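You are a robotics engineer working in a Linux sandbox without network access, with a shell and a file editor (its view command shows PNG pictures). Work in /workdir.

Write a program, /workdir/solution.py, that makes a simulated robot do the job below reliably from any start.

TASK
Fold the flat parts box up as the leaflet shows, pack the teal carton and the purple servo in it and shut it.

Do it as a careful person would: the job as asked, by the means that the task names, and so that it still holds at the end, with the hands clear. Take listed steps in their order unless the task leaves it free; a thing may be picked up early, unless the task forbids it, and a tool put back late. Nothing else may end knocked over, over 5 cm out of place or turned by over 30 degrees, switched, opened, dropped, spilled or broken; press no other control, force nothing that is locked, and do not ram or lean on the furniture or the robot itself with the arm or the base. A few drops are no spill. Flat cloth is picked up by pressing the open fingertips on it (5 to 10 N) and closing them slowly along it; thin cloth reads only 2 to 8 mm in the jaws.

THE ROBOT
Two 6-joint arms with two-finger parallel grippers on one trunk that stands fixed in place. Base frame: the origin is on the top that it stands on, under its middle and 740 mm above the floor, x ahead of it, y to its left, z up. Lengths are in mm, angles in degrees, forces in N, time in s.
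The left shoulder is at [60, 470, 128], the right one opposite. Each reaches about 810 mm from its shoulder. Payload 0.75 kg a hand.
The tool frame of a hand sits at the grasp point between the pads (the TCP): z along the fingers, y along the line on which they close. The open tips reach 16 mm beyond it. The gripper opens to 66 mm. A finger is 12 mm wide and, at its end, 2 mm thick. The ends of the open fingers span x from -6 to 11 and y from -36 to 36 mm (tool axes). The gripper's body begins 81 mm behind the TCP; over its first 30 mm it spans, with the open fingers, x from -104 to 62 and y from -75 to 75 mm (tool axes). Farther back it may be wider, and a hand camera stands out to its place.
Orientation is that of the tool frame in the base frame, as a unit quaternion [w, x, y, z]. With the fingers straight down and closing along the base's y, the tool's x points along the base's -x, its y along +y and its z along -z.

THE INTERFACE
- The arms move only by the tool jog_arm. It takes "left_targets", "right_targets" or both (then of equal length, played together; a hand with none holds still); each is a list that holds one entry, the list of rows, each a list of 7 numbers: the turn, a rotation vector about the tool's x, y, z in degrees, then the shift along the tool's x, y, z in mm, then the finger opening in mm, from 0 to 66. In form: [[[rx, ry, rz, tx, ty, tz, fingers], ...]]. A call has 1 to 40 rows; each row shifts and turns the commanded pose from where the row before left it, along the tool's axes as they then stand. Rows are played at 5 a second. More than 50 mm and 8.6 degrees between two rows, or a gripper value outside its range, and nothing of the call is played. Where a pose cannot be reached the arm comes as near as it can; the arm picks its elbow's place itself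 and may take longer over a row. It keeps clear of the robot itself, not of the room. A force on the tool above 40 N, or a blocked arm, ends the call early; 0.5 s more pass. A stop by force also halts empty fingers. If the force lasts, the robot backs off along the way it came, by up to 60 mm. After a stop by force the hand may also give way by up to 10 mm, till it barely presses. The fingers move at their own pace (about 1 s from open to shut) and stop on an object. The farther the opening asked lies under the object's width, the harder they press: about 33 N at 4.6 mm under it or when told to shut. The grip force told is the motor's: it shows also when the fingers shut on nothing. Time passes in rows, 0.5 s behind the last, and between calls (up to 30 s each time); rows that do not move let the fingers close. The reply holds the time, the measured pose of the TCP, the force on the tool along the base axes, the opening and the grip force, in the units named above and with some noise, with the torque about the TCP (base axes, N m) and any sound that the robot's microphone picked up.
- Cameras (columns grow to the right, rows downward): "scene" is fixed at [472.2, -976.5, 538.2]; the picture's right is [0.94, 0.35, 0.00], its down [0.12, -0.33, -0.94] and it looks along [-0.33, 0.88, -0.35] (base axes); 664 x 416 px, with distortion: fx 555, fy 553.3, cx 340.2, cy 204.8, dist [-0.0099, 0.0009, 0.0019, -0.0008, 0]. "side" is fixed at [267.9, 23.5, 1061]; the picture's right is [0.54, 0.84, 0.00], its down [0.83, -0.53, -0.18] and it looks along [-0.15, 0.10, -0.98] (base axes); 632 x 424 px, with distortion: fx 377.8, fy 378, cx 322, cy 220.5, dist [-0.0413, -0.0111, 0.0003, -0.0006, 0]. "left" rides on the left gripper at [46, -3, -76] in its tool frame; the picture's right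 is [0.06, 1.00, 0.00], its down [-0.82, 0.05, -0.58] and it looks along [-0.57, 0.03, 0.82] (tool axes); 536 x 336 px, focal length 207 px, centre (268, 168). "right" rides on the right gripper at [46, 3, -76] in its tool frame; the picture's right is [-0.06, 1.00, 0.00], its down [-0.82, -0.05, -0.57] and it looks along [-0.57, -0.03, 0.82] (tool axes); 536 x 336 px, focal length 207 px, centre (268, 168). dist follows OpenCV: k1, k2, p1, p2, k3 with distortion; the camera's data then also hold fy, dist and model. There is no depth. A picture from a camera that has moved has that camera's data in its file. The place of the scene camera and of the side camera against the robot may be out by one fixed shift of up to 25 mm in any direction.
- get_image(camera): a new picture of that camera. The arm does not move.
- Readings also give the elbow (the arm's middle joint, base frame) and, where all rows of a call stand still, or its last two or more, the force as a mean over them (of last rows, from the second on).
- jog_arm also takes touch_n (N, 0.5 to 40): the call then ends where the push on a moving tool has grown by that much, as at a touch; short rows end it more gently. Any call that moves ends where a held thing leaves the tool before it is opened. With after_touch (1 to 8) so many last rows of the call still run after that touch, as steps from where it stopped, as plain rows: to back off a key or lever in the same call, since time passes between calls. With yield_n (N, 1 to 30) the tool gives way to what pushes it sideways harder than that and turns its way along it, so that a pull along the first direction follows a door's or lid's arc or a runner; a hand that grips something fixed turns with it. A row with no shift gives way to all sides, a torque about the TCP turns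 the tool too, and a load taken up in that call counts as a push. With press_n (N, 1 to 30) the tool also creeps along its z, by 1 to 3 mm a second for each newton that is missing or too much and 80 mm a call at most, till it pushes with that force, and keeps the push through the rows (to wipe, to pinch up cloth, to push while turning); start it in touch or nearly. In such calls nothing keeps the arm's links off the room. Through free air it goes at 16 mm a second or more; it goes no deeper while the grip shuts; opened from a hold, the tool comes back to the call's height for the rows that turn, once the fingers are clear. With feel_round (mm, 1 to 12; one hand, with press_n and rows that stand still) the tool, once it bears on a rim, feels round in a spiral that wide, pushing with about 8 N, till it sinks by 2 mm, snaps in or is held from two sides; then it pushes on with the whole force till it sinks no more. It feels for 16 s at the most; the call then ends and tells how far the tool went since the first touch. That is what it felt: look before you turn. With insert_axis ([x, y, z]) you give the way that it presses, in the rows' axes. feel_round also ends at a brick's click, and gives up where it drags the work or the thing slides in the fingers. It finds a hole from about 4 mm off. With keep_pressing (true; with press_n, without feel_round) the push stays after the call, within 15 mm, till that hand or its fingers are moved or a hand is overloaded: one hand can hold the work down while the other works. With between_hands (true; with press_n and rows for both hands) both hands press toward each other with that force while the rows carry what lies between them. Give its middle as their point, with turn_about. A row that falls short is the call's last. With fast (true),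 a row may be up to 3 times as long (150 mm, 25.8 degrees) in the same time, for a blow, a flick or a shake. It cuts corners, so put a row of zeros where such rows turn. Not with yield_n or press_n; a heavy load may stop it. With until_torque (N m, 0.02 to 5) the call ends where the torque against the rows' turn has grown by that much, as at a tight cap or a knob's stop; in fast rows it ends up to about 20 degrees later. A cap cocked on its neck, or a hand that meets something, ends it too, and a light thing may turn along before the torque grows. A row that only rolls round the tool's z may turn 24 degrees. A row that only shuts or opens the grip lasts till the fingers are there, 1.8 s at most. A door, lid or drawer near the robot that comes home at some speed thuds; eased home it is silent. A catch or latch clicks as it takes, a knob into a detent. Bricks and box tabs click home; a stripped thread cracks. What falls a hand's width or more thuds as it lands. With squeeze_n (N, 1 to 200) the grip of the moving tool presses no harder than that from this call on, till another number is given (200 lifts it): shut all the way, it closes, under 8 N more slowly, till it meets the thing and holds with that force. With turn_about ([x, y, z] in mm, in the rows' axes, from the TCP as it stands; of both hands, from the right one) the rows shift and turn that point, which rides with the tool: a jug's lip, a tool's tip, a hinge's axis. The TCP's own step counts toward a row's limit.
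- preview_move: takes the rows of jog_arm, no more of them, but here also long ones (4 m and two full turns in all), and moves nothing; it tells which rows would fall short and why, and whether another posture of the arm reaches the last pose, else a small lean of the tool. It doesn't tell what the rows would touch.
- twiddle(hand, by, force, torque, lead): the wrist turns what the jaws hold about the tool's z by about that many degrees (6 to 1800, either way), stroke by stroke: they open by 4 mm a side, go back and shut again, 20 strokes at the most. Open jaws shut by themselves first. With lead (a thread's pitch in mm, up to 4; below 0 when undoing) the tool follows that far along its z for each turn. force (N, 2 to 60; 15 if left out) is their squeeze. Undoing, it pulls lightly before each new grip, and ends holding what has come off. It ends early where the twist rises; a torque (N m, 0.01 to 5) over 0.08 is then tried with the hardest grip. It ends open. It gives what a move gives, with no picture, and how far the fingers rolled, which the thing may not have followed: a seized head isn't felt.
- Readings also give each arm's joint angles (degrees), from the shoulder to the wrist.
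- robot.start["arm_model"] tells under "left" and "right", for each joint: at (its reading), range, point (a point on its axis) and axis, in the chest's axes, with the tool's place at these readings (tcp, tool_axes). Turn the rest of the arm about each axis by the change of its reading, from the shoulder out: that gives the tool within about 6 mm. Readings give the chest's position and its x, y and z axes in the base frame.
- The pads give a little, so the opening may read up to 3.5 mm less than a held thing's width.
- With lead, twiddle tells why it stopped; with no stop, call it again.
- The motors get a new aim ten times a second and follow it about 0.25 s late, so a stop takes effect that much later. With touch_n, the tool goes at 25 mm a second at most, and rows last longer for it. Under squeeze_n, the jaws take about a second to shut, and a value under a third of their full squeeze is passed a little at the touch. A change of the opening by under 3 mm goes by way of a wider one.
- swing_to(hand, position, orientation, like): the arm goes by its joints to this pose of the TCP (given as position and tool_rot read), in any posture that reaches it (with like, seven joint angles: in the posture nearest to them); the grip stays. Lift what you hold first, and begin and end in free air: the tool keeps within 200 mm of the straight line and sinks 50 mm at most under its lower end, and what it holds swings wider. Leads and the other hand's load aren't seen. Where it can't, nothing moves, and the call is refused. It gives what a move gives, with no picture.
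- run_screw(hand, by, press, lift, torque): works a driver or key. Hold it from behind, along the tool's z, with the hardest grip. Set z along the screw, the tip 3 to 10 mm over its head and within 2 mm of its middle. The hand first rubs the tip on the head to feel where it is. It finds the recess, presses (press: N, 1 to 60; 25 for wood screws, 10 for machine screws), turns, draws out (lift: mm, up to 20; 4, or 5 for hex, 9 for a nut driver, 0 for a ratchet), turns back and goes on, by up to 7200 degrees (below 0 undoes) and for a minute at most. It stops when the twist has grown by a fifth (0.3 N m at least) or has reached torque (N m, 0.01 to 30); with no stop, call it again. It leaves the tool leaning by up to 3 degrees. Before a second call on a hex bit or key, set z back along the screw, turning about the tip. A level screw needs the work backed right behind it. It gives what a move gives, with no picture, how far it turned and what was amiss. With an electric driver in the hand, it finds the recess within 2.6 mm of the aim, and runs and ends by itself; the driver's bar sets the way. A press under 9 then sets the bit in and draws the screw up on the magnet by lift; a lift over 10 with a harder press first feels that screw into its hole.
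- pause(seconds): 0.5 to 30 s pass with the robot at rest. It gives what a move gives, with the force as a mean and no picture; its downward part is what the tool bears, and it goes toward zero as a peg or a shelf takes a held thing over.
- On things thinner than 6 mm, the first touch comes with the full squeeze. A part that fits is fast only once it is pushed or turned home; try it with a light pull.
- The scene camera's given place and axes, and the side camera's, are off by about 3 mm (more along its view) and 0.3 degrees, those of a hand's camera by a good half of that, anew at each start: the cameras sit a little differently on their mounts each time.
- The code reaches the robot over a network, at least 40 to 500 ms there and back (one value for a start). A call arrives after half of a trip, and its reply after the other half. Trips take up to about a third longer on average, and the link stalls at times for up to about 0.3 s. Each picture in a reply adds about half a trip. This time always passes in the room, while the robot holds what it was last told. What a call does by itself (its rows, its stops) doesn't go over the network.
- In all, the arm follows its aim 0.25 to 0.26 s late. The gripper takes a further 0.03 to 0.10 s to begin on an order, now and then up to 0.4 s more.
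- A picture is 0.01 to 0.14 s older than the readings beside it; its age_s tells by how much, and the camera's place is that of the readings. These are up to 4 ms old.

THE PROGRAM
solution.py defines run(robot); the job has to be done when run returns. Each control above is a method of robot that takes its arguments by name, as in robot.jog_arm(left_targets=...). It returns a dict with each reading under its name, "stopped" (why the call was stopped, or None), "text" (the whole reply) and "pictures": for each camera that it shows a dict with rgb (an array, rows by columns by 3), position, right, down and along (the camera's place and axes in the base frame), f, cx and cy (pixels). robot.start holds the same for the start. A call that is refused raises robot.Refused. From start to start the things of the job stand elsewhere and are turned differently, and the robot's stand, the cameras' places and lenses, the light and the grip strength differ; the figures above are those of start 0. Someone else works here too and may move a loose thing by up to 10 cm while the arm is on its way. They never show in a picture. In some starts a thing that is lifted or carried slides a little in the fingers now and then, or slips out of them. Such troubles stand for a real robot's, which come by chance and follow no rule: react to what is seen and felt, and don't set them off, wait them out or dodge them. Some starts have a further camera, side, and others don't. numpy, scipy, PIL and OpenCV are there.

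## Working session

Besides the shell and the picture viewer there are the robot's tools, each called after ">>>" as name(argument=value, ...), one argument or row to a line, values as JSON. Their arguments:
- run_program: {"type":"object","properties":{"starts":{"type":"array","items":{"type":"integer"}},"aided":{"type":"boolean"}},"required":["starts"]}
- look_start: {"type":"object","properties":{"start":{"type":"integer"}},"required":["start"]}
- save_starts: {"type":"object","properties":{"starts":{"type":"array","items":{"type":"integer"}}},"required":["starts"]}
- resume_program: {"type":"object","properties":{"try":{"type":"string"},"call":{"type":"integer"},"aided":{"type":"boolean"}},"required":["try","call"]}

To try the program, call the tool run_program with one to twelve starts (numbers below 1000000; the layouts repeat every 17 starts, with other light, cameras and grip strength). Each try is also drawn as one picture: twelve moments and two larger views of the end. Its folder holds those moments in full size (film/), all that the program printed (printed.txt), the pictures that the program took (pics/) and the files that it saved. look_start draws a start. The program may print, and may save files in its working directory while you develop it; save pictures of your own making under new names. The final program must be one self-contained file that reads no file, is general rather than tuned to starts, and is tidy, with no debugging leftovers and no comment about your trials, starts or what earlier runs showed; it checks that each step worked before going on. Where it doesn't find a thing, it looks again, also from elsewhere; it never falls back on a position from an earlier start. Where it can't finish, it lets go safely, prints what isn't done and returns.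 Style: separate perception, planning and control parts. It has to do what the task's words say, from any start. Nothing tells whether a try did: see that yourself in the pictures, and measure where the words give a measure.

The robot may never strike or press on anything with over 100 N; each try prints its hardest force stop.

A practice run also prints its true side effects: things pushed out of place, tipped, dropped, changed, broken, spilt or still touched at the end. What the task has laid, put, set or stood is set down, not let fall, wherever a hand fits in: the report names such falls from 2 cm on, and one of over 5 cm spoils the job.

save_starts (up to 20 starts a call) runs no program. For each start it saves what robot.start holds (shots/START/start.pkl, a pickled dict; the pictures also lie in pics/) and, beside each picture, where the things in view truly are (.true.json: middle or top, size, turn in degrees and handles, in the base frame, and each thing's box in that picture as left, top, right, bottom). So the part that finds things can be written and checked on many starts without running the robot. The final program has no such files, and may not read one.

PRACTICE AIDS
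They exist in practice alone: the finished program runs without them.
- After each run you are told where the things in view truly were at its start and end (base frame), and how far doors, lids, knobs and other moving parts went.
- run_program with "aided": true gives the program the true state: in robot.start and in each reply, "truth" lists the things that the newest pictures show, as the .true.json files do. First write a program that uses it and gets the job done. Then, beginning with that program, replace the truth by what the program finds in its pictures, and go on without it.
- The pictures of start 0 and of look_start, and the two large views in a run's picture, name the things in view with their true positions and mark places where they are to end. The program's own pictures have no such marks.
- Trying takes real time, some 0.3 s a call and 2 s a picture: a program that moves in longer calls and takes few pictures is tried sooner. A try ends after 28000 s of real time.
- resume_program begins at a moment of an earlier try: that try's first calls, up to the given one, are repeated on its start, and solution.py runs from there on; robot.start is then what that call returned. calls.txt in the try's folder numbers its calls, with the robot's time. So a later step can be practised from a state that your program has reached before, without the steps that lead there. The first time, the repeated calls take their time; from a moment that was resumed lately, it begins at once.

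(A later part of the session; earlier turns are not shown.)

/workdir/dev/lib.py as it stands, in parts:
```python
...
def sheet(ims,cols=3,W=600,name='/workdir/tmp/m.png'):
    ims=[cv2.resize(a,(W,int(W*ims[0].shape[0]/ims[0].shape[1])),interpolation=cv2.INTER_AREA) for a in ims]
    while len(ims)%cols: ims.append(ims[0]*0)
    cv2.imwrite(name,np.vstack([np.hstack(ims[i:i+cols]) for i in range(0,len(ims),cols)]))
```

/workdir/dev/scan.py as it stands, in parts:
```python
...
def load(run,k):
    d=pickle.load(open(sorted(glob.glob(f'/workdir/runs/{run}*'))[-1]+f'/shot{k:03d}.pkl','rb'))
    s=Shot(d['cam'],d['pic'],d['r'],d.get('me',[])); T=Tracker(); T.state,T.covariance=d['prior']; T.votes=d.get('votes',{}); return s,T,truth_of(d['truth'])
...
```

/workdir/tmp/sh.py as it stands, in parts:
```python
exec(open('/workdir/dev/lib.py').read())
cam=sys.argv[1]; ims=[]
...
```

>>> run_program(
  starts=[37,22,40,26,45,31,24,18],
  aided=true,
)

```text
start 37: the program ran to its end; ended at 41 s after 27 calls; force stops 0; side effects: none; picture: runs/062_start37/film.png
truly, at the start (base frame, mm): flat parts box middle [133.0, -195.0, 2.0], turned 160.0 degrees; teal carton middle [143.0, 92.0, 8.0], turned -37.0 degrees; flat parts box inside top [132.0, -196.0, 3.0], turned 160.0 degrees; purple servo middle [19.0, 197.0, 10.0], turned 6.0 degrees; white basket middle [325.0, 215.0, 30.0], turned -90.0 degrees; red t-shirt middle [337.0, 197.0, 40.0]; flat parts box left back ear middle [209.0, -337.0, 2.0], turned to 0.0 degrees (shut 90.0, open 0.0); box leaflet middle [416.0, -168.0, 133.0], turned -95.0 degrees; flat parts box left lid wing middle [161.0, -438.0, 2.0], turned to 0.0 degrees (shut 90.0, open 0.0); flat parts box left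 side middle [246.0, -236.0, 2.0], turned to 0.0 degrees (shut 90.0, open 0.0); folded blue t-shirt middle [320.0, -728.0, 31.0], turned -89.0 degrees; folded blue t-shirt middle [329.0, -723.0, 10.0], turned -91.0 degrees; flat parts box back wall middle [95.0, -299.0, 2.0], turned to -0.0 degrees (shut 90.0, open 0.0); flat parts box lid middle [59.0, -398.0, 2.0], turned to 0.0 degrees (shut 90.0, open 0.0); teal t-shirt middle [558.0, -736.0, 40.0]; flat parts box left front ear middle [283.0, -135.0, 2.0], turned to -0.0 degrees (shut 90.0, open 0.0)
truly, at the end (base frame, mm): flat parts box middle [133.0, -195.0, 2.0], turned 160.0 degrees; teal carton middle [125.0, 69.0, 8.0], turned -35.0 degrees; flat parts box inside top [132.0, -196.0, 3.0], turned 160.0 degrees; purple servo middle [19.0, 190.0, 10.0], turned 14.0 degrees; flat parts box back wall middle [95.0, -299.0, 2.0], turned to -0.0 degrees (shut 90.0, open 0.0); flat parts box left side middle [246.0, -236.0, 2.0], turned to 0.0 degrees (shut 90.0, open 0.0); flat parts box front wall middle [171.0, -90.0, 2.0], turned to -0.0 degrees (shut 90.0, open 0.0); flat parts box right side middle [20.0, -153.0, 2.0], turned to -0.0 degrees (shut 90.0, open 0.0); flat parts box left back ear middle [209.0, -337.0, 2.0], turned to 0.0 degrees (shut 90.0, open 0.0); flat parts box right back ear middle [-17.0, -254.0, 2.0], turned to 0.0 degrees (shut 90.0, open 0.0); flat parts box wall top middle [182.0, -60.0, 2.0], turned to -0.0 degrees (shut 90.0, open 0.0); flat parts box left front ear middle [283.0, -135.0, 2.0], turned to -0.0 degrees (shut 90.0, open 0.0); flat parts box right front ear middle [57.0, -52.0, 2.0], turned to -0.0 degrees (shut 90.0, open 0.0); flat parts box inner wall middle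 [193.0, -30.0, 2.0], turned to -0.0 degrees (shut 90.0, open 0.0); flat parts box lid middle [59.0, -398.0, 2.0], turned to 0.0 degrees (shut 90.0, open 0.0); flat parts box left lid wing middle [161.0, -438.0, 2.0], turned to 0.0 degrees (shut 90.0, open 0.0)
truly, parts that move: flat parts box left back ear turns from 90 (shut) to 0 (open) degrees: 0 at the start, 0 to 0 on the way, 0 at the end; flat parts box left lid wing turns from 90 (shut) to 0 (open) degrees: 0 at the start, 0 to 0 on the way, 0 at the end; flat parts box left side turns from 90 (shut) to 0 (open) degrees: 0 at the start, 0 to 0 on the way, 0 at the end; flat parts box back wall turns from 90 (shut) to 0 (open) degrees: -0 at the start, -0 to -0 on the way, -0 at the end; flat parts box lid turns from 90 (shut) to 0 (open) degrees: 0 at the start, 0 to 0 on the way, 0 at the end; flat parts box left front ear turns from 90 (shut) to 0 (open) degrees: -0 at the start, -0 to -0 on the way, -0 at the end; flat parts box inner wall turns from 90 (shut) to 0 (open) degrees: -0 at the start, -0 to -0 on the way, -0 at the end; flat parts box right front ear turns from 90 (shut) to 0 (open) degrees: -0 at the start, -0 to -0 on the way, -0 at the end

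start 22: the program ran to its end; ended at 37 s after 28 calls; force stops 0; side effects: none; picture: runs/062_start22/film.png
truly, at the start (base frame, mm): flat parts box middle [15.0, 208.0, 2.0], turned 12.0 degrees; teal carton middle [134.0, -162.0, 8.0], turned 127.0 degrees; flat parts box inside top [15.0, 209.0, 3.0], turned 12.0 degrees; purple servo middle [20.0, -163.0, 10.0], turned 43.0 degrees; flat parts box right front ear middle [155.0, 128.0, 2.0], turned to -0.0 degrees (shut 90.0, open 0.0); flat parts box inner wall middle [52.0, 36.0, 2.0], turned to -0.0 degrees (shut 90.0, open 0.0); flat parts box wall top middle [45.0, 68.0, 2.0], turned to -0.0 degrees (shut 90.0, open 0.0); flat parts box front wall middle [38.0, 99.0, 2.0], turned to -0.0 degrees (shut 90.0, open 0.0); flat parts box right side middle [133.0, 233.0, 2.0], turned to -0.0 degrees (shut 90.0, open 0.0); flat parts box right back ear middle [110.0, 338.0, 2.0], turned to 0.0 degrees (shut 90.0, open 0.0); flat parts box left front ear middle [-80.0, 77.0, 2.0], turned to -0.0 degrees (shut 90.0, open 0.0)
truly, at the end (base frame, mm): flat parts box middle [15.0, 208.0, 2.0], turned 12.0 degrees; teal carton middle [132.0, -162.0, 8.0], turned 126.0 degrees; flat parts box inside top [15.0, 209.0, 3.0], turned 12.0 degrees; purple servo middle [16.0, -157.0, 10.0], turned 41.0 degrees; flat parts box right side middle [133.0, 233.0, 2.0], turned to -0.0 degrees (shut 90.0, open 0.0); flat parts box right front ear middle [155.0, 128.0, 2.0], turned to -0.0 degrees (shut 90.0, open 0.0); flat parts box right back ear middle [110.0, 338.0, 2.0], turned to 0.0 degrees (shut 90.0, open 0.0); flat parts box front wall middle [38.0, 99.0, 2.0], turned to -0.0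 degrees (shut 90.0, open 0.0); red t-shirt middle [-187.0, -197.0, 40.0]; white basket middle [-175.0, -215.0, 30.0], turned 90.0 degrees; flat parts box wall top middle [45.0, 68.0, 2.0], turned to -0.0 degrees (shut 90.0, open 0.0); flat parts box inner wall middle [52.0, 36.0, 2.0], turned to -0.0 degrees (shut 90.0, open 0.0); flat parts box back wall middle [-8.0, 316.0, 2.0], turned to -0.0 degrees (shut 90.0, open 0.0); flat parts box left front ear middle [-80.0, 77.0, 2.0], turned to -0.0 degrees (shut 90.0, open 0.0); flat parts box left side middle [-103.0, 182.0, 2.0], turned to 0.0 degrees (shut 90.0, open 0.0); flat parts box left back ear middle [-125.0, 288.0, 2.0], turned to 0.0 degrees (shut 90.0, open 0.0)
truly, parts that move: flat parts box right front ear turns from 90 (shut) to 0 (open) degrees: -0 at the start, -0 to -0 on the way, -0 at the end; flat parts box inner wall turns from 90 (shut) to 0 (open) degrees: -0 at the start, -0 to -0 on the way, -0 at the end; flat parts box wall top turns from 90 (shut) to 0 (open) degrees: -0 at the start, -0 to -0 on the way, -0 at the end; flat parts box front wall turns from 90 (shut) to 0 (open) degrees: -0 at the start, -0 to -0 on the way, -0 at the end; flat parts box right side turns from 90 (shut) to 0 (open) degrees: -0 at the start, -0 to -0 on the way, -0 at the end; flat parts box right back ear turns from 90 (shut) to 0 (open) degrees: 0 at the start, 0 to 0 on the way, 0 at the end; flat parts box left front ear turns from 90 (shut) to 0 (open) degrees: -0 at the start, -0 to -0 on the way, -0 at the end; flat parts box back wall turns from 90 (shut) to 0 (open) degrees: -0 at the start, -0 to -0 on the way, -0 at the end

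start 40: the program ran to its end; ended at 38 s after 27 calls; force stops 0; side effects: none; picture: runs/062_start40/film.png
truly, at the start (base frame, mm): flat parts box middle [23.0, 208.0, 2.0], turned -26.0 degrees; teal carton middle [152.0, -66.0, 8.0], turned 69.0 degrees; flat parts box inside top [23.0, 210.0, 3.0], turned -26.0 degrees; purple servo middle [41.0, -166.0, 10.0], turned -139.0 degrees; flat parts box right lid wing middle [216.0, 359.0, 2.0], turned to 0.0 degrees (shut 90.0, open 0.0); flat parts box lid flap middle [159.0, 494.0, 2.0], turned to 0.0 degrees (shut 90.0, open 0.0); flat parts box lid middle [116.0, 403.0, 2.0], turned to 0.0 degrees (shut 90.0, open 0.0); flat parts box right back ear middle [178.0, 253.0, 2.0], turned to 0.0 degrees (shut 90.0, open 0.0); flat parts box back wall middle [70.0, 308.0, 2.0], turned to -0.0 degrees (shut 90.0, open 0.0); flat parts box right side middle [131.0, 156.0, 2.0], turned to -0.0 degrees (shut 90.0, open 0.0)
truly, at the end (base frame, mm): flat parts box middle [23.0, 208.0, 2.0], turned -26.0 degrees; teal carton middle [148.0, -65.0, 8.0], turned 69.0 degrees; flat parts box inside top [23.0, 210.0, 3.0], turned -26.0 degrees; purple servo middle [41.0, -167.0, 10.0], turned -151.0 degrees; flat parts box right side middle [131.0, 156.0, 2.0], turned to -0.0 degrees (shut 90.0, open 0.0); flat parts box right back ear middle [178.0, 253.0, 2.0], turned to 0.0 degrees (shut 90.0, open 0.0); flat parts box back wall middle [70.0, 308.0, 2.0], turned to -0.0 degrees (shut 90.0, open 0.0); flat parts box right front ear middle [85.0, 59.0, 2.0], turned to -0.0 degrees (shut 90.0, open 0.0); white basket middle [-175.0, -215.0, 30.0], turned 90.0 degrees; red t-shirt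 middle [-187.0, -197.0, 40.0]; flat parts box right lid wing middle [216.0, 359.0, 2.0], turned to 0.0 degrees (shut 90.0, open 0.0); flat parts box front wall middle [-25.0, 108.0, 2.0], turned to -0.0 degrees (shut 90.0, open 0.0); flat parts box lid middle [116.0, 403.0, 2.0], turned to 0.0 degrees (shut 90.0, open 0.0); flat parts box inner wall middle [-53.0, 50.0, 2.0], turned to -0.0 degrees (shut 90.0, open 0.0); flat parts box wall top middle [-39.0, 79.0, 2.0], turned to -0.0 degrees (shut 90.0, open 0.0); flat parts box left side middle [-86.0, 260.0, 2.0], turned to -0.0 degrees (shut 90.0, open 0.0)
truly, parts that move: flat parts box right lid wing turns from 90 (shut) to 0 (open) degrees: 0 at the start, 0 to 0 on the way, 0 at the end; flat parts box lid flap turns from 90 (shut) to 0 (open) degrees: 0 at the start, 0 to 0 on the way, 0 at the end; flat parts box lid turns from 90 (shut) to 0 (open) degrees: 0 at the start, 0 to 0 on the way, 0 at the end; flat parts box right back ear turns from 90 (shut) to 0 (open) degrees: 0 at the start, 0 to 0 on the way, 0 at the end; flat parts box back wall turns from 90 (shut) to 0 (open) degrees: -0 at the start, -0 to -0 on the way, -0 at the end; flat parts box right side turns from 90 (shut) to 0 (open) degrees: -0 at the start, -0 to -0 on the way, -0 at the end; flat parts box right front ear turns from 90 (shut) to 0 (open) degrees: -0 at the start, -0 to -0 on the way, -0 at the end; flat parts box left back ear turns from 90 (shut) to 0 (open) degrees: 0 at the start, 0 to 0 on the way, 0 at the end

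start 26: the program ran to its end; ended at 46 s after 26 calls; force stops 0; side effects: none; picture: runs/062_start26/film.png
truly, at the start (base frame, mm): flat parts box middle [96.0, -183.0, 2.0], turned 155.0 degrees; teal carton middle [53.0, 169.0, 8.0], turned -158.0 degrees; flat parts box inside top [95.0, -184.0, 3.0], turned 155.0 degrees; purple servo middle [104.0, 89.0, 10.0], turned 180.0 degrees; box leaflet middle [444.0, -191.0, 133.0], turned -86.0 degrees; flat parts box left back ear middle [158.0, -331.0, 2.0], turned to 0.0 degrees (shut 90.0, open 0.0); flat parts box left side middle [205.0, -234.0, 2.0], turned to -0.0 degrees (shut 90.0, open 0.0); flat parts box left lid wing middle [101.0, -428.0, 2.0], turned to 0.0 degrees (shut 90.0, open 0.0); white basket middle [325.0, 215.0, 30.0], turned -90.0 degrees; flat parts box left front ear middle [250.0, -137.0, 2.0], turned to -0.0 degrees (shut 90.0, open 0.0); red t-shirt middle [337.0, 197.0, 40.0]; flat parts box back wall middle [48.0, -283.0, 2.0], turned to -0.0 degrees (shut 90.0, open 0.0); flat parts box lid middle [3.0, -378.0, 2.0], turned to -0.0 degrees (shut 90.0, open 0.0); folded blue t-shirt middle [320.0, -728.0, 31.0], turned -89.0 degrees; folded blue t-shirt middle [328.0, -723.0, 10.0], turned -91.0 degrees; flat parts box front wall middle [143.0, -82.0, 2.0], turned to -0.0 degrees (shut 90.0, open 0.0)
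truly, at the end (base frame, mm): flat parts box middle [96.0, -183.0, 2.0], turned 155.0 degrees; teal carton middle [52.0, 172.0, 8.0], turned -158.0 degrees; flat parts box inside top [95.0, -184.0, 3.0], turned 155.0 degrees; purple servo middle [103.0, 95.0, 10.0], turned -175.0 degrees; flat parts box inner wall middle [170.0, -24.0, 2.0], turned to -0.0 degrees (shut 90.0, open 0.0); flat parts box left side middle [205.0, -234.0, 2.0], turned to -0.0 degrees (shut 90.0, open 0.0); flat parts box right front ear middle [33.0, -34.0, 2.0], turned to -0.0 degrees (shut 90.0, open 0.0); flat parts box wall top middle [157.0, -53.0, 2.0], turned to -0.0 degrees (shut 90.0, open 0.0); flat parts box back wall middle [48.0, -283.0, 2.0], turned to -0.0 degrees (shut 90.0, open 0.0); flat parts box front wall middle [143.0, -82.0, 2.0], turned to -0.0 degrees (shut 90.0, open 0.0); flat parts box left back ear middle [158.0, -331.0, 2.0], turned to 0.0 degrees (shut 90.0, open 0.0); flat parts box left front ear middle [250.0, -137.0, 2.0], turned to -0.0 degrees (shut 90.0, open 0.0); flat parts box right side middle [-14.0, -131.0, 2.0], turned to -0.0 degrees (shut 90.0, open 0.0); flat parts box right back ear middle [-59.0, -228.0, 2.0], turned to 0.0 degrees (shut 90.0, open 0.0); red t-shirt middle [337.0, 197.0, 40.0]; white basket middle [325.0, 215.0, 30.0], turned -90.0 degrees
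truly, parts that move: flat parts box left back ear turns from 90 (shut) to 0 (open) degrees: 0 at the start, 0 to 0 on the way, 0 at the end; flat parts box left side turns from 90 (shut) to 0 (open) degrees: -0 at the start, -0 to -0 on the way, -0 at the end; flat parts box left lid wing turns from 90 (shut) to 0 (open) degrees: 0 at the start, 0 to 0 on the way, 0 at the end; flat parts box left front ear turns from 90 (shut) to 0 (open) degrees: -0 at the start, -0 to -0 on the way, -0 at the end; flat parts box back wall turns from 90 (shut) to 0 (open) degrees: -0 at the start, -0 to -0 on the way, -0 at the end; flat parts box lid turns from 90 (shut) to 0 (open) degrees: -0 at the start, -0 to -0 on the way, -0 at the end; flat parts box front wall turns from 90 (shut) to 0 (open) degrees: -0 at the start, -0 to -0 on the way, -0 at the end; flat parts box inner wall turns from 90 (shut) to 0 (open) degrees: -0 at the start, -0 to -0 on the way, -0 at the end

start 45: the program ran to its end; ended at 43 s after 27 calls; force stops 0; side effects: none; picture: runs/062_start45/film.png
truly, at the start (base frame, mm): flat parts box middle [43.0, -183.0, 2.0], turned 154.0 degrees; teal carton middle [48.0, 259.0, 8.0], turned -149.0 degrees; flat parts box inside top [42.0, -184.0, 3.0], turned 154.0 degrees; purple servo middle [77.0, 79.0, 10.0], turned 63.0 degrees; box leaflet middle [411.0, -232.0, 133.0], turned -102.0 degrees; red t-shirt middle [287.0, 197.0, 40.0]; white basket middle [275.0, 215.0, 30.0], turned -90.0 degrees; flat parts box left side middle [151.0, -236.0, 2.0], turned to -0.0 degrees (shut 90.0, open 0.0); flat parts box left back ear middle [104.0, -332.0, 2.0], turned to 0.0 degrees (shut 90.0, open 0.0); flat parts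 box left front ear middle [199.0, -139.0, 2.0], turned to -0.0 degrees (shut 90.0, open 0.0); folded blue t-shirt middle [270.0, -728.0, 31.0], turned -89.0 degrees; folded blue t-shirt middle [279.0, -723.0, 10.0], turned -91.0 degrees; teal t-shirt middle [508.0, -736.0, 40.0]
truly, at the end (base frame, mm): flat parts box middle [43.0, -183.0, 2.0], turned 154.0 degrees; teal carton middle [44.0, 262.0, 8.0], turned -148.0 degrees; flat parts box inside top [42.0, -184.0, 3.0], turned 154.0 degrees; purple servo middle [77.0, 79.0, 10.0], turned 63.0 degrees; flat parts box left side middle [151.0, -236.0, 2.0], turned to -0.0 degrees (shut 90.0, open 0.0); flat parts box left front ear middle [199.0, -139.0, 2.0], turned to -0.0 degrees (shut 90.0, open 0.0); flat parts box left back ear middle [104.0, -332.0, 2.0], turned to 0.0 degrees (shut 90.0, open 0.0); flat parts box front wall middle [92.0, -83.0, 2.0], turned to -0.0 degrees (shut 90.0, open 0.0); flat parts box back wall middle [-6.0, -282.0, 2.0], turned to -0.0 degrees (shut 90.0, open 0.0); flat parts box wall top middle [106.0, -54.0, 2.0], turned to -0.0 degrees (shut 90.0, open 0.0); flat parts box inner wall middle [120.0, -26.0, 2.0], turned to -0.0 degrees (shut 90.0, open 0.0); flat parts box right front ear middle [-17.0, -33.0, 2.0], turned to -0.0 degrees (shut 90.0, open 0.0); flat parts box right side middle [-65.0, -129.0, 2.0], turned to -0.0 degrees (shut 90.0, open 0.0); box leaflet middle [411.0, -232.0, 133.0], turned -102.0 degrees; red t-shirt middle [287.0, 197.0, 40.0]; flat parts box lid middle [-52.0, -377.0, 2.0], turned to -0.0 degrees (shut 90.0, open 0.0)
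truly, parts that move: flat parts box left side turns from 90 (shut) to 0 (open) degrees: -0 at the start, -0 to -0 on the way, -0 at the end; flat parts box left back ear turns from 90 (shut) to 0 (open) degrees: 0 at the start, 0 to 0 on the way, 0 at the end; flat parts box left front ear turns from 90 (shut) to 0 (open) degrees: -0 at the start, -0 to -0 on the way, -0 at the end; flat parts box inner wall turns from 90 (shut) to 0 (open) degrees: -0 at the start, -0 to -0 on the way, -0 at the end; flat parts box wall top turns from 90 (shut) to 0 (open) degrees: -0 at the start, -0 to -0 on the way, -0 at the end; flat parts box right front ear turns from 90 (shut) to 0 (open) degrees: -0 at the start, -0 to -0 on the way, -0 at the end; flat parts box front wall turns from 90 (shut) to 0 (open) degrees: -0 at the start, -0 to -0 on the way, -0 at the end; flat parts box back wall turns from 90 (shut) to 0 (open) degrees: -0 at the start, -0 to -0 on the way, -0 at the end

start 31: the program ran to its end; ended at 38 s after 28 calls; force stops 0; side effects: none; picture: runs/062_start31/film.png
truly, at the start (base frame, mm): flat parts box middle [39.0, 161.0, 2.0], turned -5.0 degrees; teal carton middle [147.0, -150.0, 8.0], turned -164.0 degrees; flat parts box inside top [39.0, 163.0, 3.0], turned -5.0 degrees; purple servo middle [22.0, -170.0, 10.0], turned 24.0 degrees; flat parts box right lid wing middle [166.0, 371.0, 2.0], turned to 0.0 degrees (shut 90.0, open 0.0); flat parts box right back ear middle [168.0, 258.0, 2.0], turned to 0.0 degrees (shut 90.0, open 0.0); flat parts box right side middle [159.0, 151.0, 2.0], turned to -0.0 degrees (shut 90.0, open 0.0); flat parts box lid middle [57.0, 376.0, 2.0], turned to 0.0 degrees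 (shut 90.0, open 0.0); flat parts box back wall middle [48.0, 271.0, 2.0], turned to -0.0 degrees (shut 90.0, open 0.0); flat parts box right front ear middle [150.0, 44.0, 2.0], turned to -0.0 degrees (shut 90.0, open 0.0)
truly, at the end (base frame, mm): flat parts box middle [39.0, 161.0, 2.0], turned -5.0 degrees; teal carton middle [148.0, -158.0, 8.0], turned -166.0 degrees; flat parts box inside top [39.0, 163.0, 3.0], turned -5.0 degrees; purple servo middle [22.0, -178.0, 10.0], turned 28.0 degrees; flat parts box right back ear middle [168.0, 258.0, 2.0], turned to 0.0 degrees (shut 90.0, open 0.0); flat parts box right side middle [159.0, 151.0, 2.0], turned to -0.0 degrees (shut 90.0, open 0.0); flat parts box back wall middle [48.0, 271.0, 2.0], turned to -0.0 degrees (shut 90.0, open 0.0); flat parts box inner wall middle [24.0, -14.0, 2.0], turned to -0.0 degrees (shut 90.0, open 0.0); white basket middle [-175.0, -215.0, 30.0], turned 90.0 degrees; red t-shirt middle [-187.0, -197.0, 40.0]; flat parts box wall top middle [27.0, 18.0, 2.0], turned to -0.0 degrees (shut 90.0, open 0.0); flat parts box right lid wing middle [166.0, 371.0, 2.0], turned to 0.0 degrees (shut 90.0, open 0.0); flat parts box right front ear middle [150.0, 44.0, 2.0], turned to -0.0 degrees (shut 90.0, open 0.0); flat parts box lid middle [57.0, 376.0, 2.0], turned to 0.0 degrees (shut 90.0, open 0.0); flat parts box front wall middle [30.0, 51.0, 2.0], turned to -0.0 degrees (shut 90.0, open 0.0); flat parts box left back ear middle [-72.0, 278.0, 2.0], turned to 0.0 degrees (shut 90.0, open 0.0)
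truly, parts that move: flat parts box right lid wing turns from 90 (shut) to 0 (open) degrees: 0 at the start, 0 to 0 on the way, 0 at the end; flat parts box right back ear turns from 90 (shut) to 0 (open) degrees: 0 at the start, 0 to 0 on the way, 0 at the end; flat parts box right side turns from 90 (shut) to 0 (open) degrees: -0 at the start, -0 to -0 on the way, -0 at the end; flat parts box lid turns from 90 (shut) to 0 (open) degrees: 0 at the start, 0 to 0 on the way, 0 at the end; flat parts box back wall turns from 90 (shut) to 0 (open) degrees: -0 at the start, -0 to -0 on the way, -0 at the end; flat parts box right front ear turns from 90 (shut) to 0 (open) degrees: -0 at the start, -0 to -0 on the way, -0 at the end; flat parts box left back ear turns from 90 (shut) to 0 (open) degrees: 0 at the start, 0 to 0 on the way, 0 at the end; flat parts box front wall turns from 90 (shut) to 0 (open) degrees: -0 at the start, -0 to -0 on the way, -0 at the end

start 24: the program ran to its end; ended at 38 s after 27 calls; force stops 0; side effects: none; picture: runs/062_start24/film.png
truly, at the start (base frame, mm): flat parts box middle [85.0, -233.0, 2.0], turned 165.0 degrees; teal carton middle [14.0, 109.0, 8.0], turned -81.0 degrees; flat parts box inside top [85.0, -234.0, 3.0], turned 165.0 degrees; purple servo middle [157.0, 244.0, 10.0], turned -11.0 degrees; box leaflet middle [411.0, -149.0, 133.0], turned -88.0 degrees; flat parts box inner wall middle [129.0, -63.0, 2.0], turned to -0.0 degrees (shut 90.0, open 0.0); flat parts box left front ear middle [229.0, -159.0, 2.0], turned to -0.0 degrees (shut 90.0, open 0.0); red t-shirt middle [337.0, 247.0, 40.0]; flat parts box wall top middle [121.0, -94.0, 2.0], turned to -0.0 degrees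 (shut 90.0, open 0.0); flat parts box front wall middle [113.0, -125.0, 2.0], turned to -0.0 degrees (shut 90.0, open 0.0); flat parts box left back ear middle [175.0, -367.0, 2.0], turned to 0.0 degrees (shut 90.0, open 0.0); white basket middle [325.0, 265.0, 30.0], turned -90.0 degrees; flat parts box left side middle [202.0, -263.0, 2.0], turned to -0.0 degrees (shut 90.0, open 0.0); folded blue t-shirt middle [320.0, -678.0, 31.0], turned -89.0 degrees; folded blue t-shirt middle [328.0, -673.0, 10.0], turned -91.0 degrees; flat parts box right front ear middle [-4.0, -98.0, 2.0], turned to -0.0 degrees (shut 90.0, open 0.0)
truly, at the end (base frame, mm): flat parts box middle [85.0, -233.0, 2.0], turned 165.0 degrees; teal carton middle [15.0, 111.0, 8.0], turned -80.0 degrees; flat parts box inside top [85.0, -234.0, 3.0], turned 165.0 degrees; purple servo middle [157.0, 244.0, 10.0], turned -11.0 degrees; flat parts box left side middle [202.0, -263.0, 2.0], turned to -0.0 degrees (shut 90.0, open 0.0); flat parts box front wall middle [113.0, -125.0, 2.0], turned to -0.0 degrees (shut 90.0, open 0.0); flat parts box left front ear middle [229.0, -159.0, 2.0], turned to -0.0 degrees (shut 90.0, open 0.0); flat parts box wall top middle [121.0, -94.0, 2.0], turned to -0.0 degrees (shut 90.0, open 0.0); flat parts box inner wall middle [129.0, -63.0, 2.0], turned to -0.0 degrees (shut 90.0, open 0.0); flat parts box back wall middle [57.0, -340.0, 2.0], turned to -0.0 degrees (shut 90.0, open 0.0); flat parts box left back ear middle [175.0, -367.0, 2.0], turned to 0.0 degrees (shut 90.0, open 0.0); flat parts box right side middle [-32.0, -202.0, 2.0], turned to -0.0 degrees (shut 90.0, open 0.0); flat parts box right front ear middle [-4.0, -98.0, 2.0], turned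 to -0.0 degrees (shut 90.0, open 0.0); flat parts box right back ear middle [-58.0, -307.0, 2.0], turned to 0.0 degrees (shut 90.0, open 0.0); box leaflet middle [411.0, -149.0, 133.0], turned -88.0 degrees; flat parts box lid middle [31.0, -442.0, 2.0], turned to 0.0 degrees (shut 90.0, open 0.0)
truly, parts that move: flat parts box inner wall turns from 90 (shut) to 0 (open) degrees: -0 at the start, -0 to -0 on the way, -0 at the end; flat parts box left front ear turns from 90 (shut) to 0 (open) degrees: -0 at the start, -0 to -0 on the way, -0 at the end; flat parts box wall top turns from 90 (shut) to 0 (open) degrees: -0 at the start, -0 to -0 on the way, -0 at the end; flat parts box front wall turns from 90 (shut) to 0 (open) degrees: -0 at the start, -0 to -0 on the way, -0 at the end; flat parts box left back ear turns from 90 (shut) to 0 (open) degrees: 0 at the start, 0 to 0 on the way, 0 at the end; flat parts box left side turns from 90 (shut) to 0 (open) degrees: -0 at the start, -0 to -0 on the way, -0 at the end; flat parts box right front ear turns from 90 (shut) to 0 (open) degrees: -0 at the start, -0 to -0 on the way, -0 at the end; flat parts box back wall turns from 90 (shut) to 0 (open) degrees: -0 at the start, -0 to -0 on the way, -0 at the end

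start 18: the program ran to its end; ended at 49 s after 28 calls; force stops 0; side effects: none; picture: runs/062_start18/film.png
truly, at the start (base frame, mm): flat parts box middle [151.0, -194.0, 2.0], turned 153.0 degrees; teal carton middle [103.0, 222.0, 8.0], turned -6.0 degrees; flat parts box inside top [150.0, -195.0, 3.0], turned 153.0 degrees; purple servo middle [8.0, 257.0, 10.0], turned 93.0 degrees; box leaflet middle [451.0, -183.0, 133.0], turned -107.0 degrees; flat parts box left front ear middle [307.0, -153.0, 2.0], turned to -0.0 degrees (shut 90.0, open 0.0); flat parts box left side middle [258.0, -249.0, 2.0], turned to 0.0 degrees (shut 90.0, open 0.0); flat parts box inner wall middle [231.0, -38.0, 2.0], turned to -0.0 degrees (shut 90.0, open 0.0); flat parts box wall top middle [216.0, -66.0, 2.0], turned to -0.0 degrees (shut 90.0, open 0.0); red t-shirt middle [337.0, 297.0, 40.0]; flat parts box front wall middle [201.0, -95.0, 2.0], turned to -0.0 degrees (shut 90.0, open 0.0); flat parts box left back ear middle [209.0, -344.0, 2.0], turned to 0.0 degrees (shut 90.0, open 0.0); white basket middle [325.0, 315.0, 30.0], turned -90.0 degrees; flat parts box right front ear middle [93.0, -43.0, 2.0], turned to -0.0 degrees (shut 90.0, open 0.0); flat parts box back wall middle [100.0, -292.0, 2.0], turned to -0.0 degrees (shut 90.0, open 0.0); flat parts box left lid wing middle [148.0, -439.0, 2.0], turned to 0.0 degrees (shut 90.0, open 0.0)
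truly, at the end (base frame, mm): flat parts box middle [151.0, -194.0, 2.0], turned 153.0 degrees; teal carton middle [103.0, 224.0, 8.0], turned -5.0 degrees; flat parts box inside top [150.0, -195.0, 3.0], turned 153.0 degrees; purple servo middle [9.0, 257.0, 10.0], turned 92.0 degrees; flat parts box back wall middle [100.0, -292.0, 2.0], turned to -0.0 degrees (shut 90.0, open 0.0); flat parts box right side middle [43.0, -138.0, 2.0], turned to -0.0 degrees (shut 90.0, open 0.0); flat parts box left side middle [258.0, -249.0, 2.0], turned to 0.0 degrees (shut 90.0, open 0.0); flat parts box front wall middle [201.0, -95.0, 2.0], turned to -0.0 degrees (shut 90.0, open 0.0); flat parts box right back ear middle [-6.0, -234.0, 2.0], turned to 0.0 degrees (shut 90.0, open 0.0); flat parts box left back ear middle [209.0, -344.0, 2.0], turned to 0.0 degrees (shut 90.0, open 0.0); flat parts box wall top middle [216.0, -66.0, 2.0], turned to -0.0 degrees (shut 90.0, open 0.0); flat parts box right front ear middle [93.0, -43.0, 2.0], turned to -0.0 degrees (shut 90.0, open 0.0); flat parts box left front ear middle [307.0, -153.0, 2.0], turned to -0.0 degrees (shut 90.0, open 0.0); flat parts box lid middle [52.0, -386.0, 2.0], turned to 0.0 degrees (shut 90.0, open 0.0); flat parts box inner wall middle [231.0, -38.0, 2.0], turned to -0.0 degrees (shut 90.0, open 0.0); flat parts box right lid wing middle [-47.0, -339.0, 2.0], turned to 0.0 degrees (shut 90.0, open 0.0)
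truly, parts that move: flat parts box left front ear turns from 90 (shut) to 0 (open) degrees: -0 at the start, -0 to -0 on the way, -0 at the end; flat parts box left side turns from 90 (shut) to 0 (open) degrees: 0 at the start, 0 to 0 on the way, 0 at the end; flat parts box inner wall turns from 90 (shut) to 0 (open) degrees: -0 at the start, -0 to -0 on the way, -0 at the end; flat parts box wall top turns from 90 (shut) to 0 (open) degrees: -0 at the start, -0 to -0 on the way, -0 at the end; flat parts box front wall turns from 90 (shut) to 0 (open) degrees: -0 at the start, -0 to -0 on the way, -0 at the end; flat parts box left back ear turns from 90 (shut) to 0 (open) degrees: 0 at the start, 0 to 0 on the way, 0 at the end; flat parts box right front ear turns from 90 (shut) to 0 (open) degrees: -0 at the start, -0 to -0 on the way, -0 at the end; flat parts box back wall turns from 90 (shut) to 0 (open) degrees: -0 at the start, -0 to -0 on the way, -0 at the end
```

```bash
cd /workdir; W=230 dev/L
```

```text
/workdir/runs/062_start18
teal carton (103.0, 222.0) -6.0 roll 84 [103.0, 222.0, 8.0]
 touch (104 220 2) (0 -1 5)
 grip 50.4
 up 50.4 (103 225 38) [([102.0, 229.0, 45.0], 1)]
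purple servo (8.0, 257.0) 93.0 roll 3 [8.0, 257.0, 10.0]
 touch (8 256 3) (0 -1 5)
 grip 35.3
 up 35.3 (10 262 38) [([9.0, 262.0, 46.0], 1)]
28 48.7 s jog_arm
/workdir/runs/062_start22
teal carton (134.0, -162.0) 127.0 roll 37 [134.0, -162.0, 8.0]
 touch (133 -161 1) (-0 -2 10)
 grip 50.4
 up 50.4 (131 -168 33) [([129.0, -170.0, 41.0], 1)]
purple servo (20.0, -163.0) 43.0 roll -47 [20.0, -163.0, 10.0]
 touch (22 -162 3) (-0 -4 16)
 grip 42.2
 up 42.2 (23 -169 34) [([17.0, -164.0, 42.0], 1)]
28 37.4 s jog_arm
/workdir/runs/062_start24
teal carton (14.0, 109.0) -81.0 roll -171 [14.0, 109.0, 8.0]
 touch (14 107 3) (-1 -2 8)
 grip 51.3
 up 51.3 (16 113 35) [([16.0, 116.0, 40.0], 1)]
#18 travel732 N (26 122 113) lag(0 0 0) F(-1 -11 -1) g66 q(96 -6 117 -1 58 -175) left hand out of reach, approached as far as the arm can: row 3 (row 3: joint 6 at its end (1 is at the should
purple servo (157.0, 244.0) -11.0 roll 79 [157.0, 244.0, 10.0]
#20 settle621 N (26 123 113) lag(0 0 0) F(-1 -10 -0) g66 q(96 -6 117 -1 58 -175) left hand out of reach, approached as far as the arm can: row 1 (row 1: joint 6 at its end (1 is at the should
#22 run25 N (25 124 112) lag(0 0 0) F(-1 -9 -0) g66 q(97 -6 118 -2 58 -175) left hand out of reach, approached as far as the arm can: row 1 (row 1: joint 6 at its end (1 is at the should
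 touch (25 125 106) (-0 -4 3)
 grip 0.1
 up 0.1 (26 128 141) [([157.0, 244.0, 10.0], 0)]
27 37.5 s jog_arm
/workdir/runs/062_start26
teal carton (53.0, 169.0) -158.0 roll -68 [53.0, 169.0, 8.0]
 touch (56 168 2) (-0 -2 7)
 grip 50.7
 up 50.7 (57 176 35) [([52.0, 176.0, 42.0], 1)]
purple servo (104.0, 89.0) 180.0 roll 90 [104.0, 89.0, 10.0]
 touch (107 89 5) (0 -1 8)
 grip 42.4
 up 42.4 (106 96 34) [([103.0, 100.0, 40.0], 2)]
26 46.3 s jog_arm
/workdir/runs/062_start31
teal carton (147.0, -150.0) -164.0 roll -74 [147.0, -150.0, 8.0]
 touch (145 -149 9) (0 1 5)
 grip 50.2
 up 50.2 (145 -157 40) [([145.0, -164.0, 39.0], 2)]
purple servo (22.0, -170.0) 24.0 roll -66 [22.0, -170.0, 10.0]
 touch (23 -171 4) (0 -0 6)
 grip 42.0
 up 42.0 (24 -178 37) [([27.0, -184.0, 44.0], 1)]
28 38.2 s jog_arm
/workdir/runs/062_start37
teal carton (143.0, 92.0) -37.0 roll 53 [143.0, 92.0, 8.0]
 touch (144 93 18) (-1 2 9)
 grip 0.0
 up 0.0 (144 97 46) [([125.0, 68.0, 8.0], 0)]
purple servo (19.0, 197.0) 6.0 roll -84 [19.0, 197.0, 10.0]
 touch (19 198 3) (-1 -1 14)
 grip 41.9
 up 41.9 (20 203 36) [([20.0, 197.0, 43.0], 1)]
27 41.2 s jog_arm
/workdir/runs/062_start40
teal carton (152.0, -66.0) 69.0 roll -21 [152.0, -66.0, 8.0]
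 touch (153 -67 1) (1 2 11)
 grip 50.1
 up 50.1 (151 -73 28) [([147.0, -72.0, 35.0], 2)]
purple servo (41.0, -166.0) -139.0 roll -49 [41.0, -166.0, 10.0]
 touch (40 -166 1) (-1 -2 9)
 grip 35.1
 up 35.1 (42 -171 34) [([42.0, -172.0, 43.0], 1)]
27 38.0 s jog_arm
/workdir/runs/062_start45
teal carton (48.0, 259.0) -149.0 roll -59 [48.0, 259.0, 8.0]
 touch (48 259 3) (0 -2 5)
 grip 50.4
 up 50.4 (48 265 39) [([44.0, 268.0, 44.0], 1)]
#18 travel732 N (70 119 112) lag(0 0 0) F(-0 9 -1) g66 q(91 -4 115 -4 60 -176) left hand out of reach, approached as far as the arm can: row 17 (row 17: joint 6 at its end (1 is at the shou
purple servo (77.0, 79.0) 63.0 roll 153 [77.0, 79.0, 10.0]
#20 settle621 N (70 117 112) lag(0 0 0) F(1 7 0) g66 q(91 -4 115 -5 60 -175) left hand out of reach, approached as far as the arm can: row 1 (row 1: joint 6 at its end (1 is at the should
#22 run25 N (68 114 109) lag(0 0 0) F(0 5 2) g66 q(91 -4 115 -5 59 -175) left hand out of reach, approached as far as the arm can: row 1 (row 1: joint 6 at its end (1 is at the should
 touch (68 111 102) (-1 -2 6)
 grip 0.0
 up 0.0 (69 115 133) [([77.0, 79.0, 10.0], 0)]
27 42.5 s jog_arm
```

```bash
cd /workdir; cat > tmp/sh2.py <<'E'
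exec(open('/workdir/dev/lib.py').read())
ims=[]
for r in sorted(glob.glob('runs/062_*'))[int(sys.argv[2]):int(sys.argv[3])]:
    for k in sys.argv[1].split(','):
        d=pickle.load(open(f'{r}/shot{int(k):03d}.pkl','rb')); a=d['pic']['rgb'][...,::-1].copy(); cv2.putText(a,r[-2:]+' '+k+d['cam'][0],(5,25),0,.8,(0,255,255),2); ims.append(a)
sheet(ims,len(sys.argv[1].split(',')),400)
E
python3 tmp/sh2.py 1,2,3,4,7 0 6
```

```text
(no output)
```

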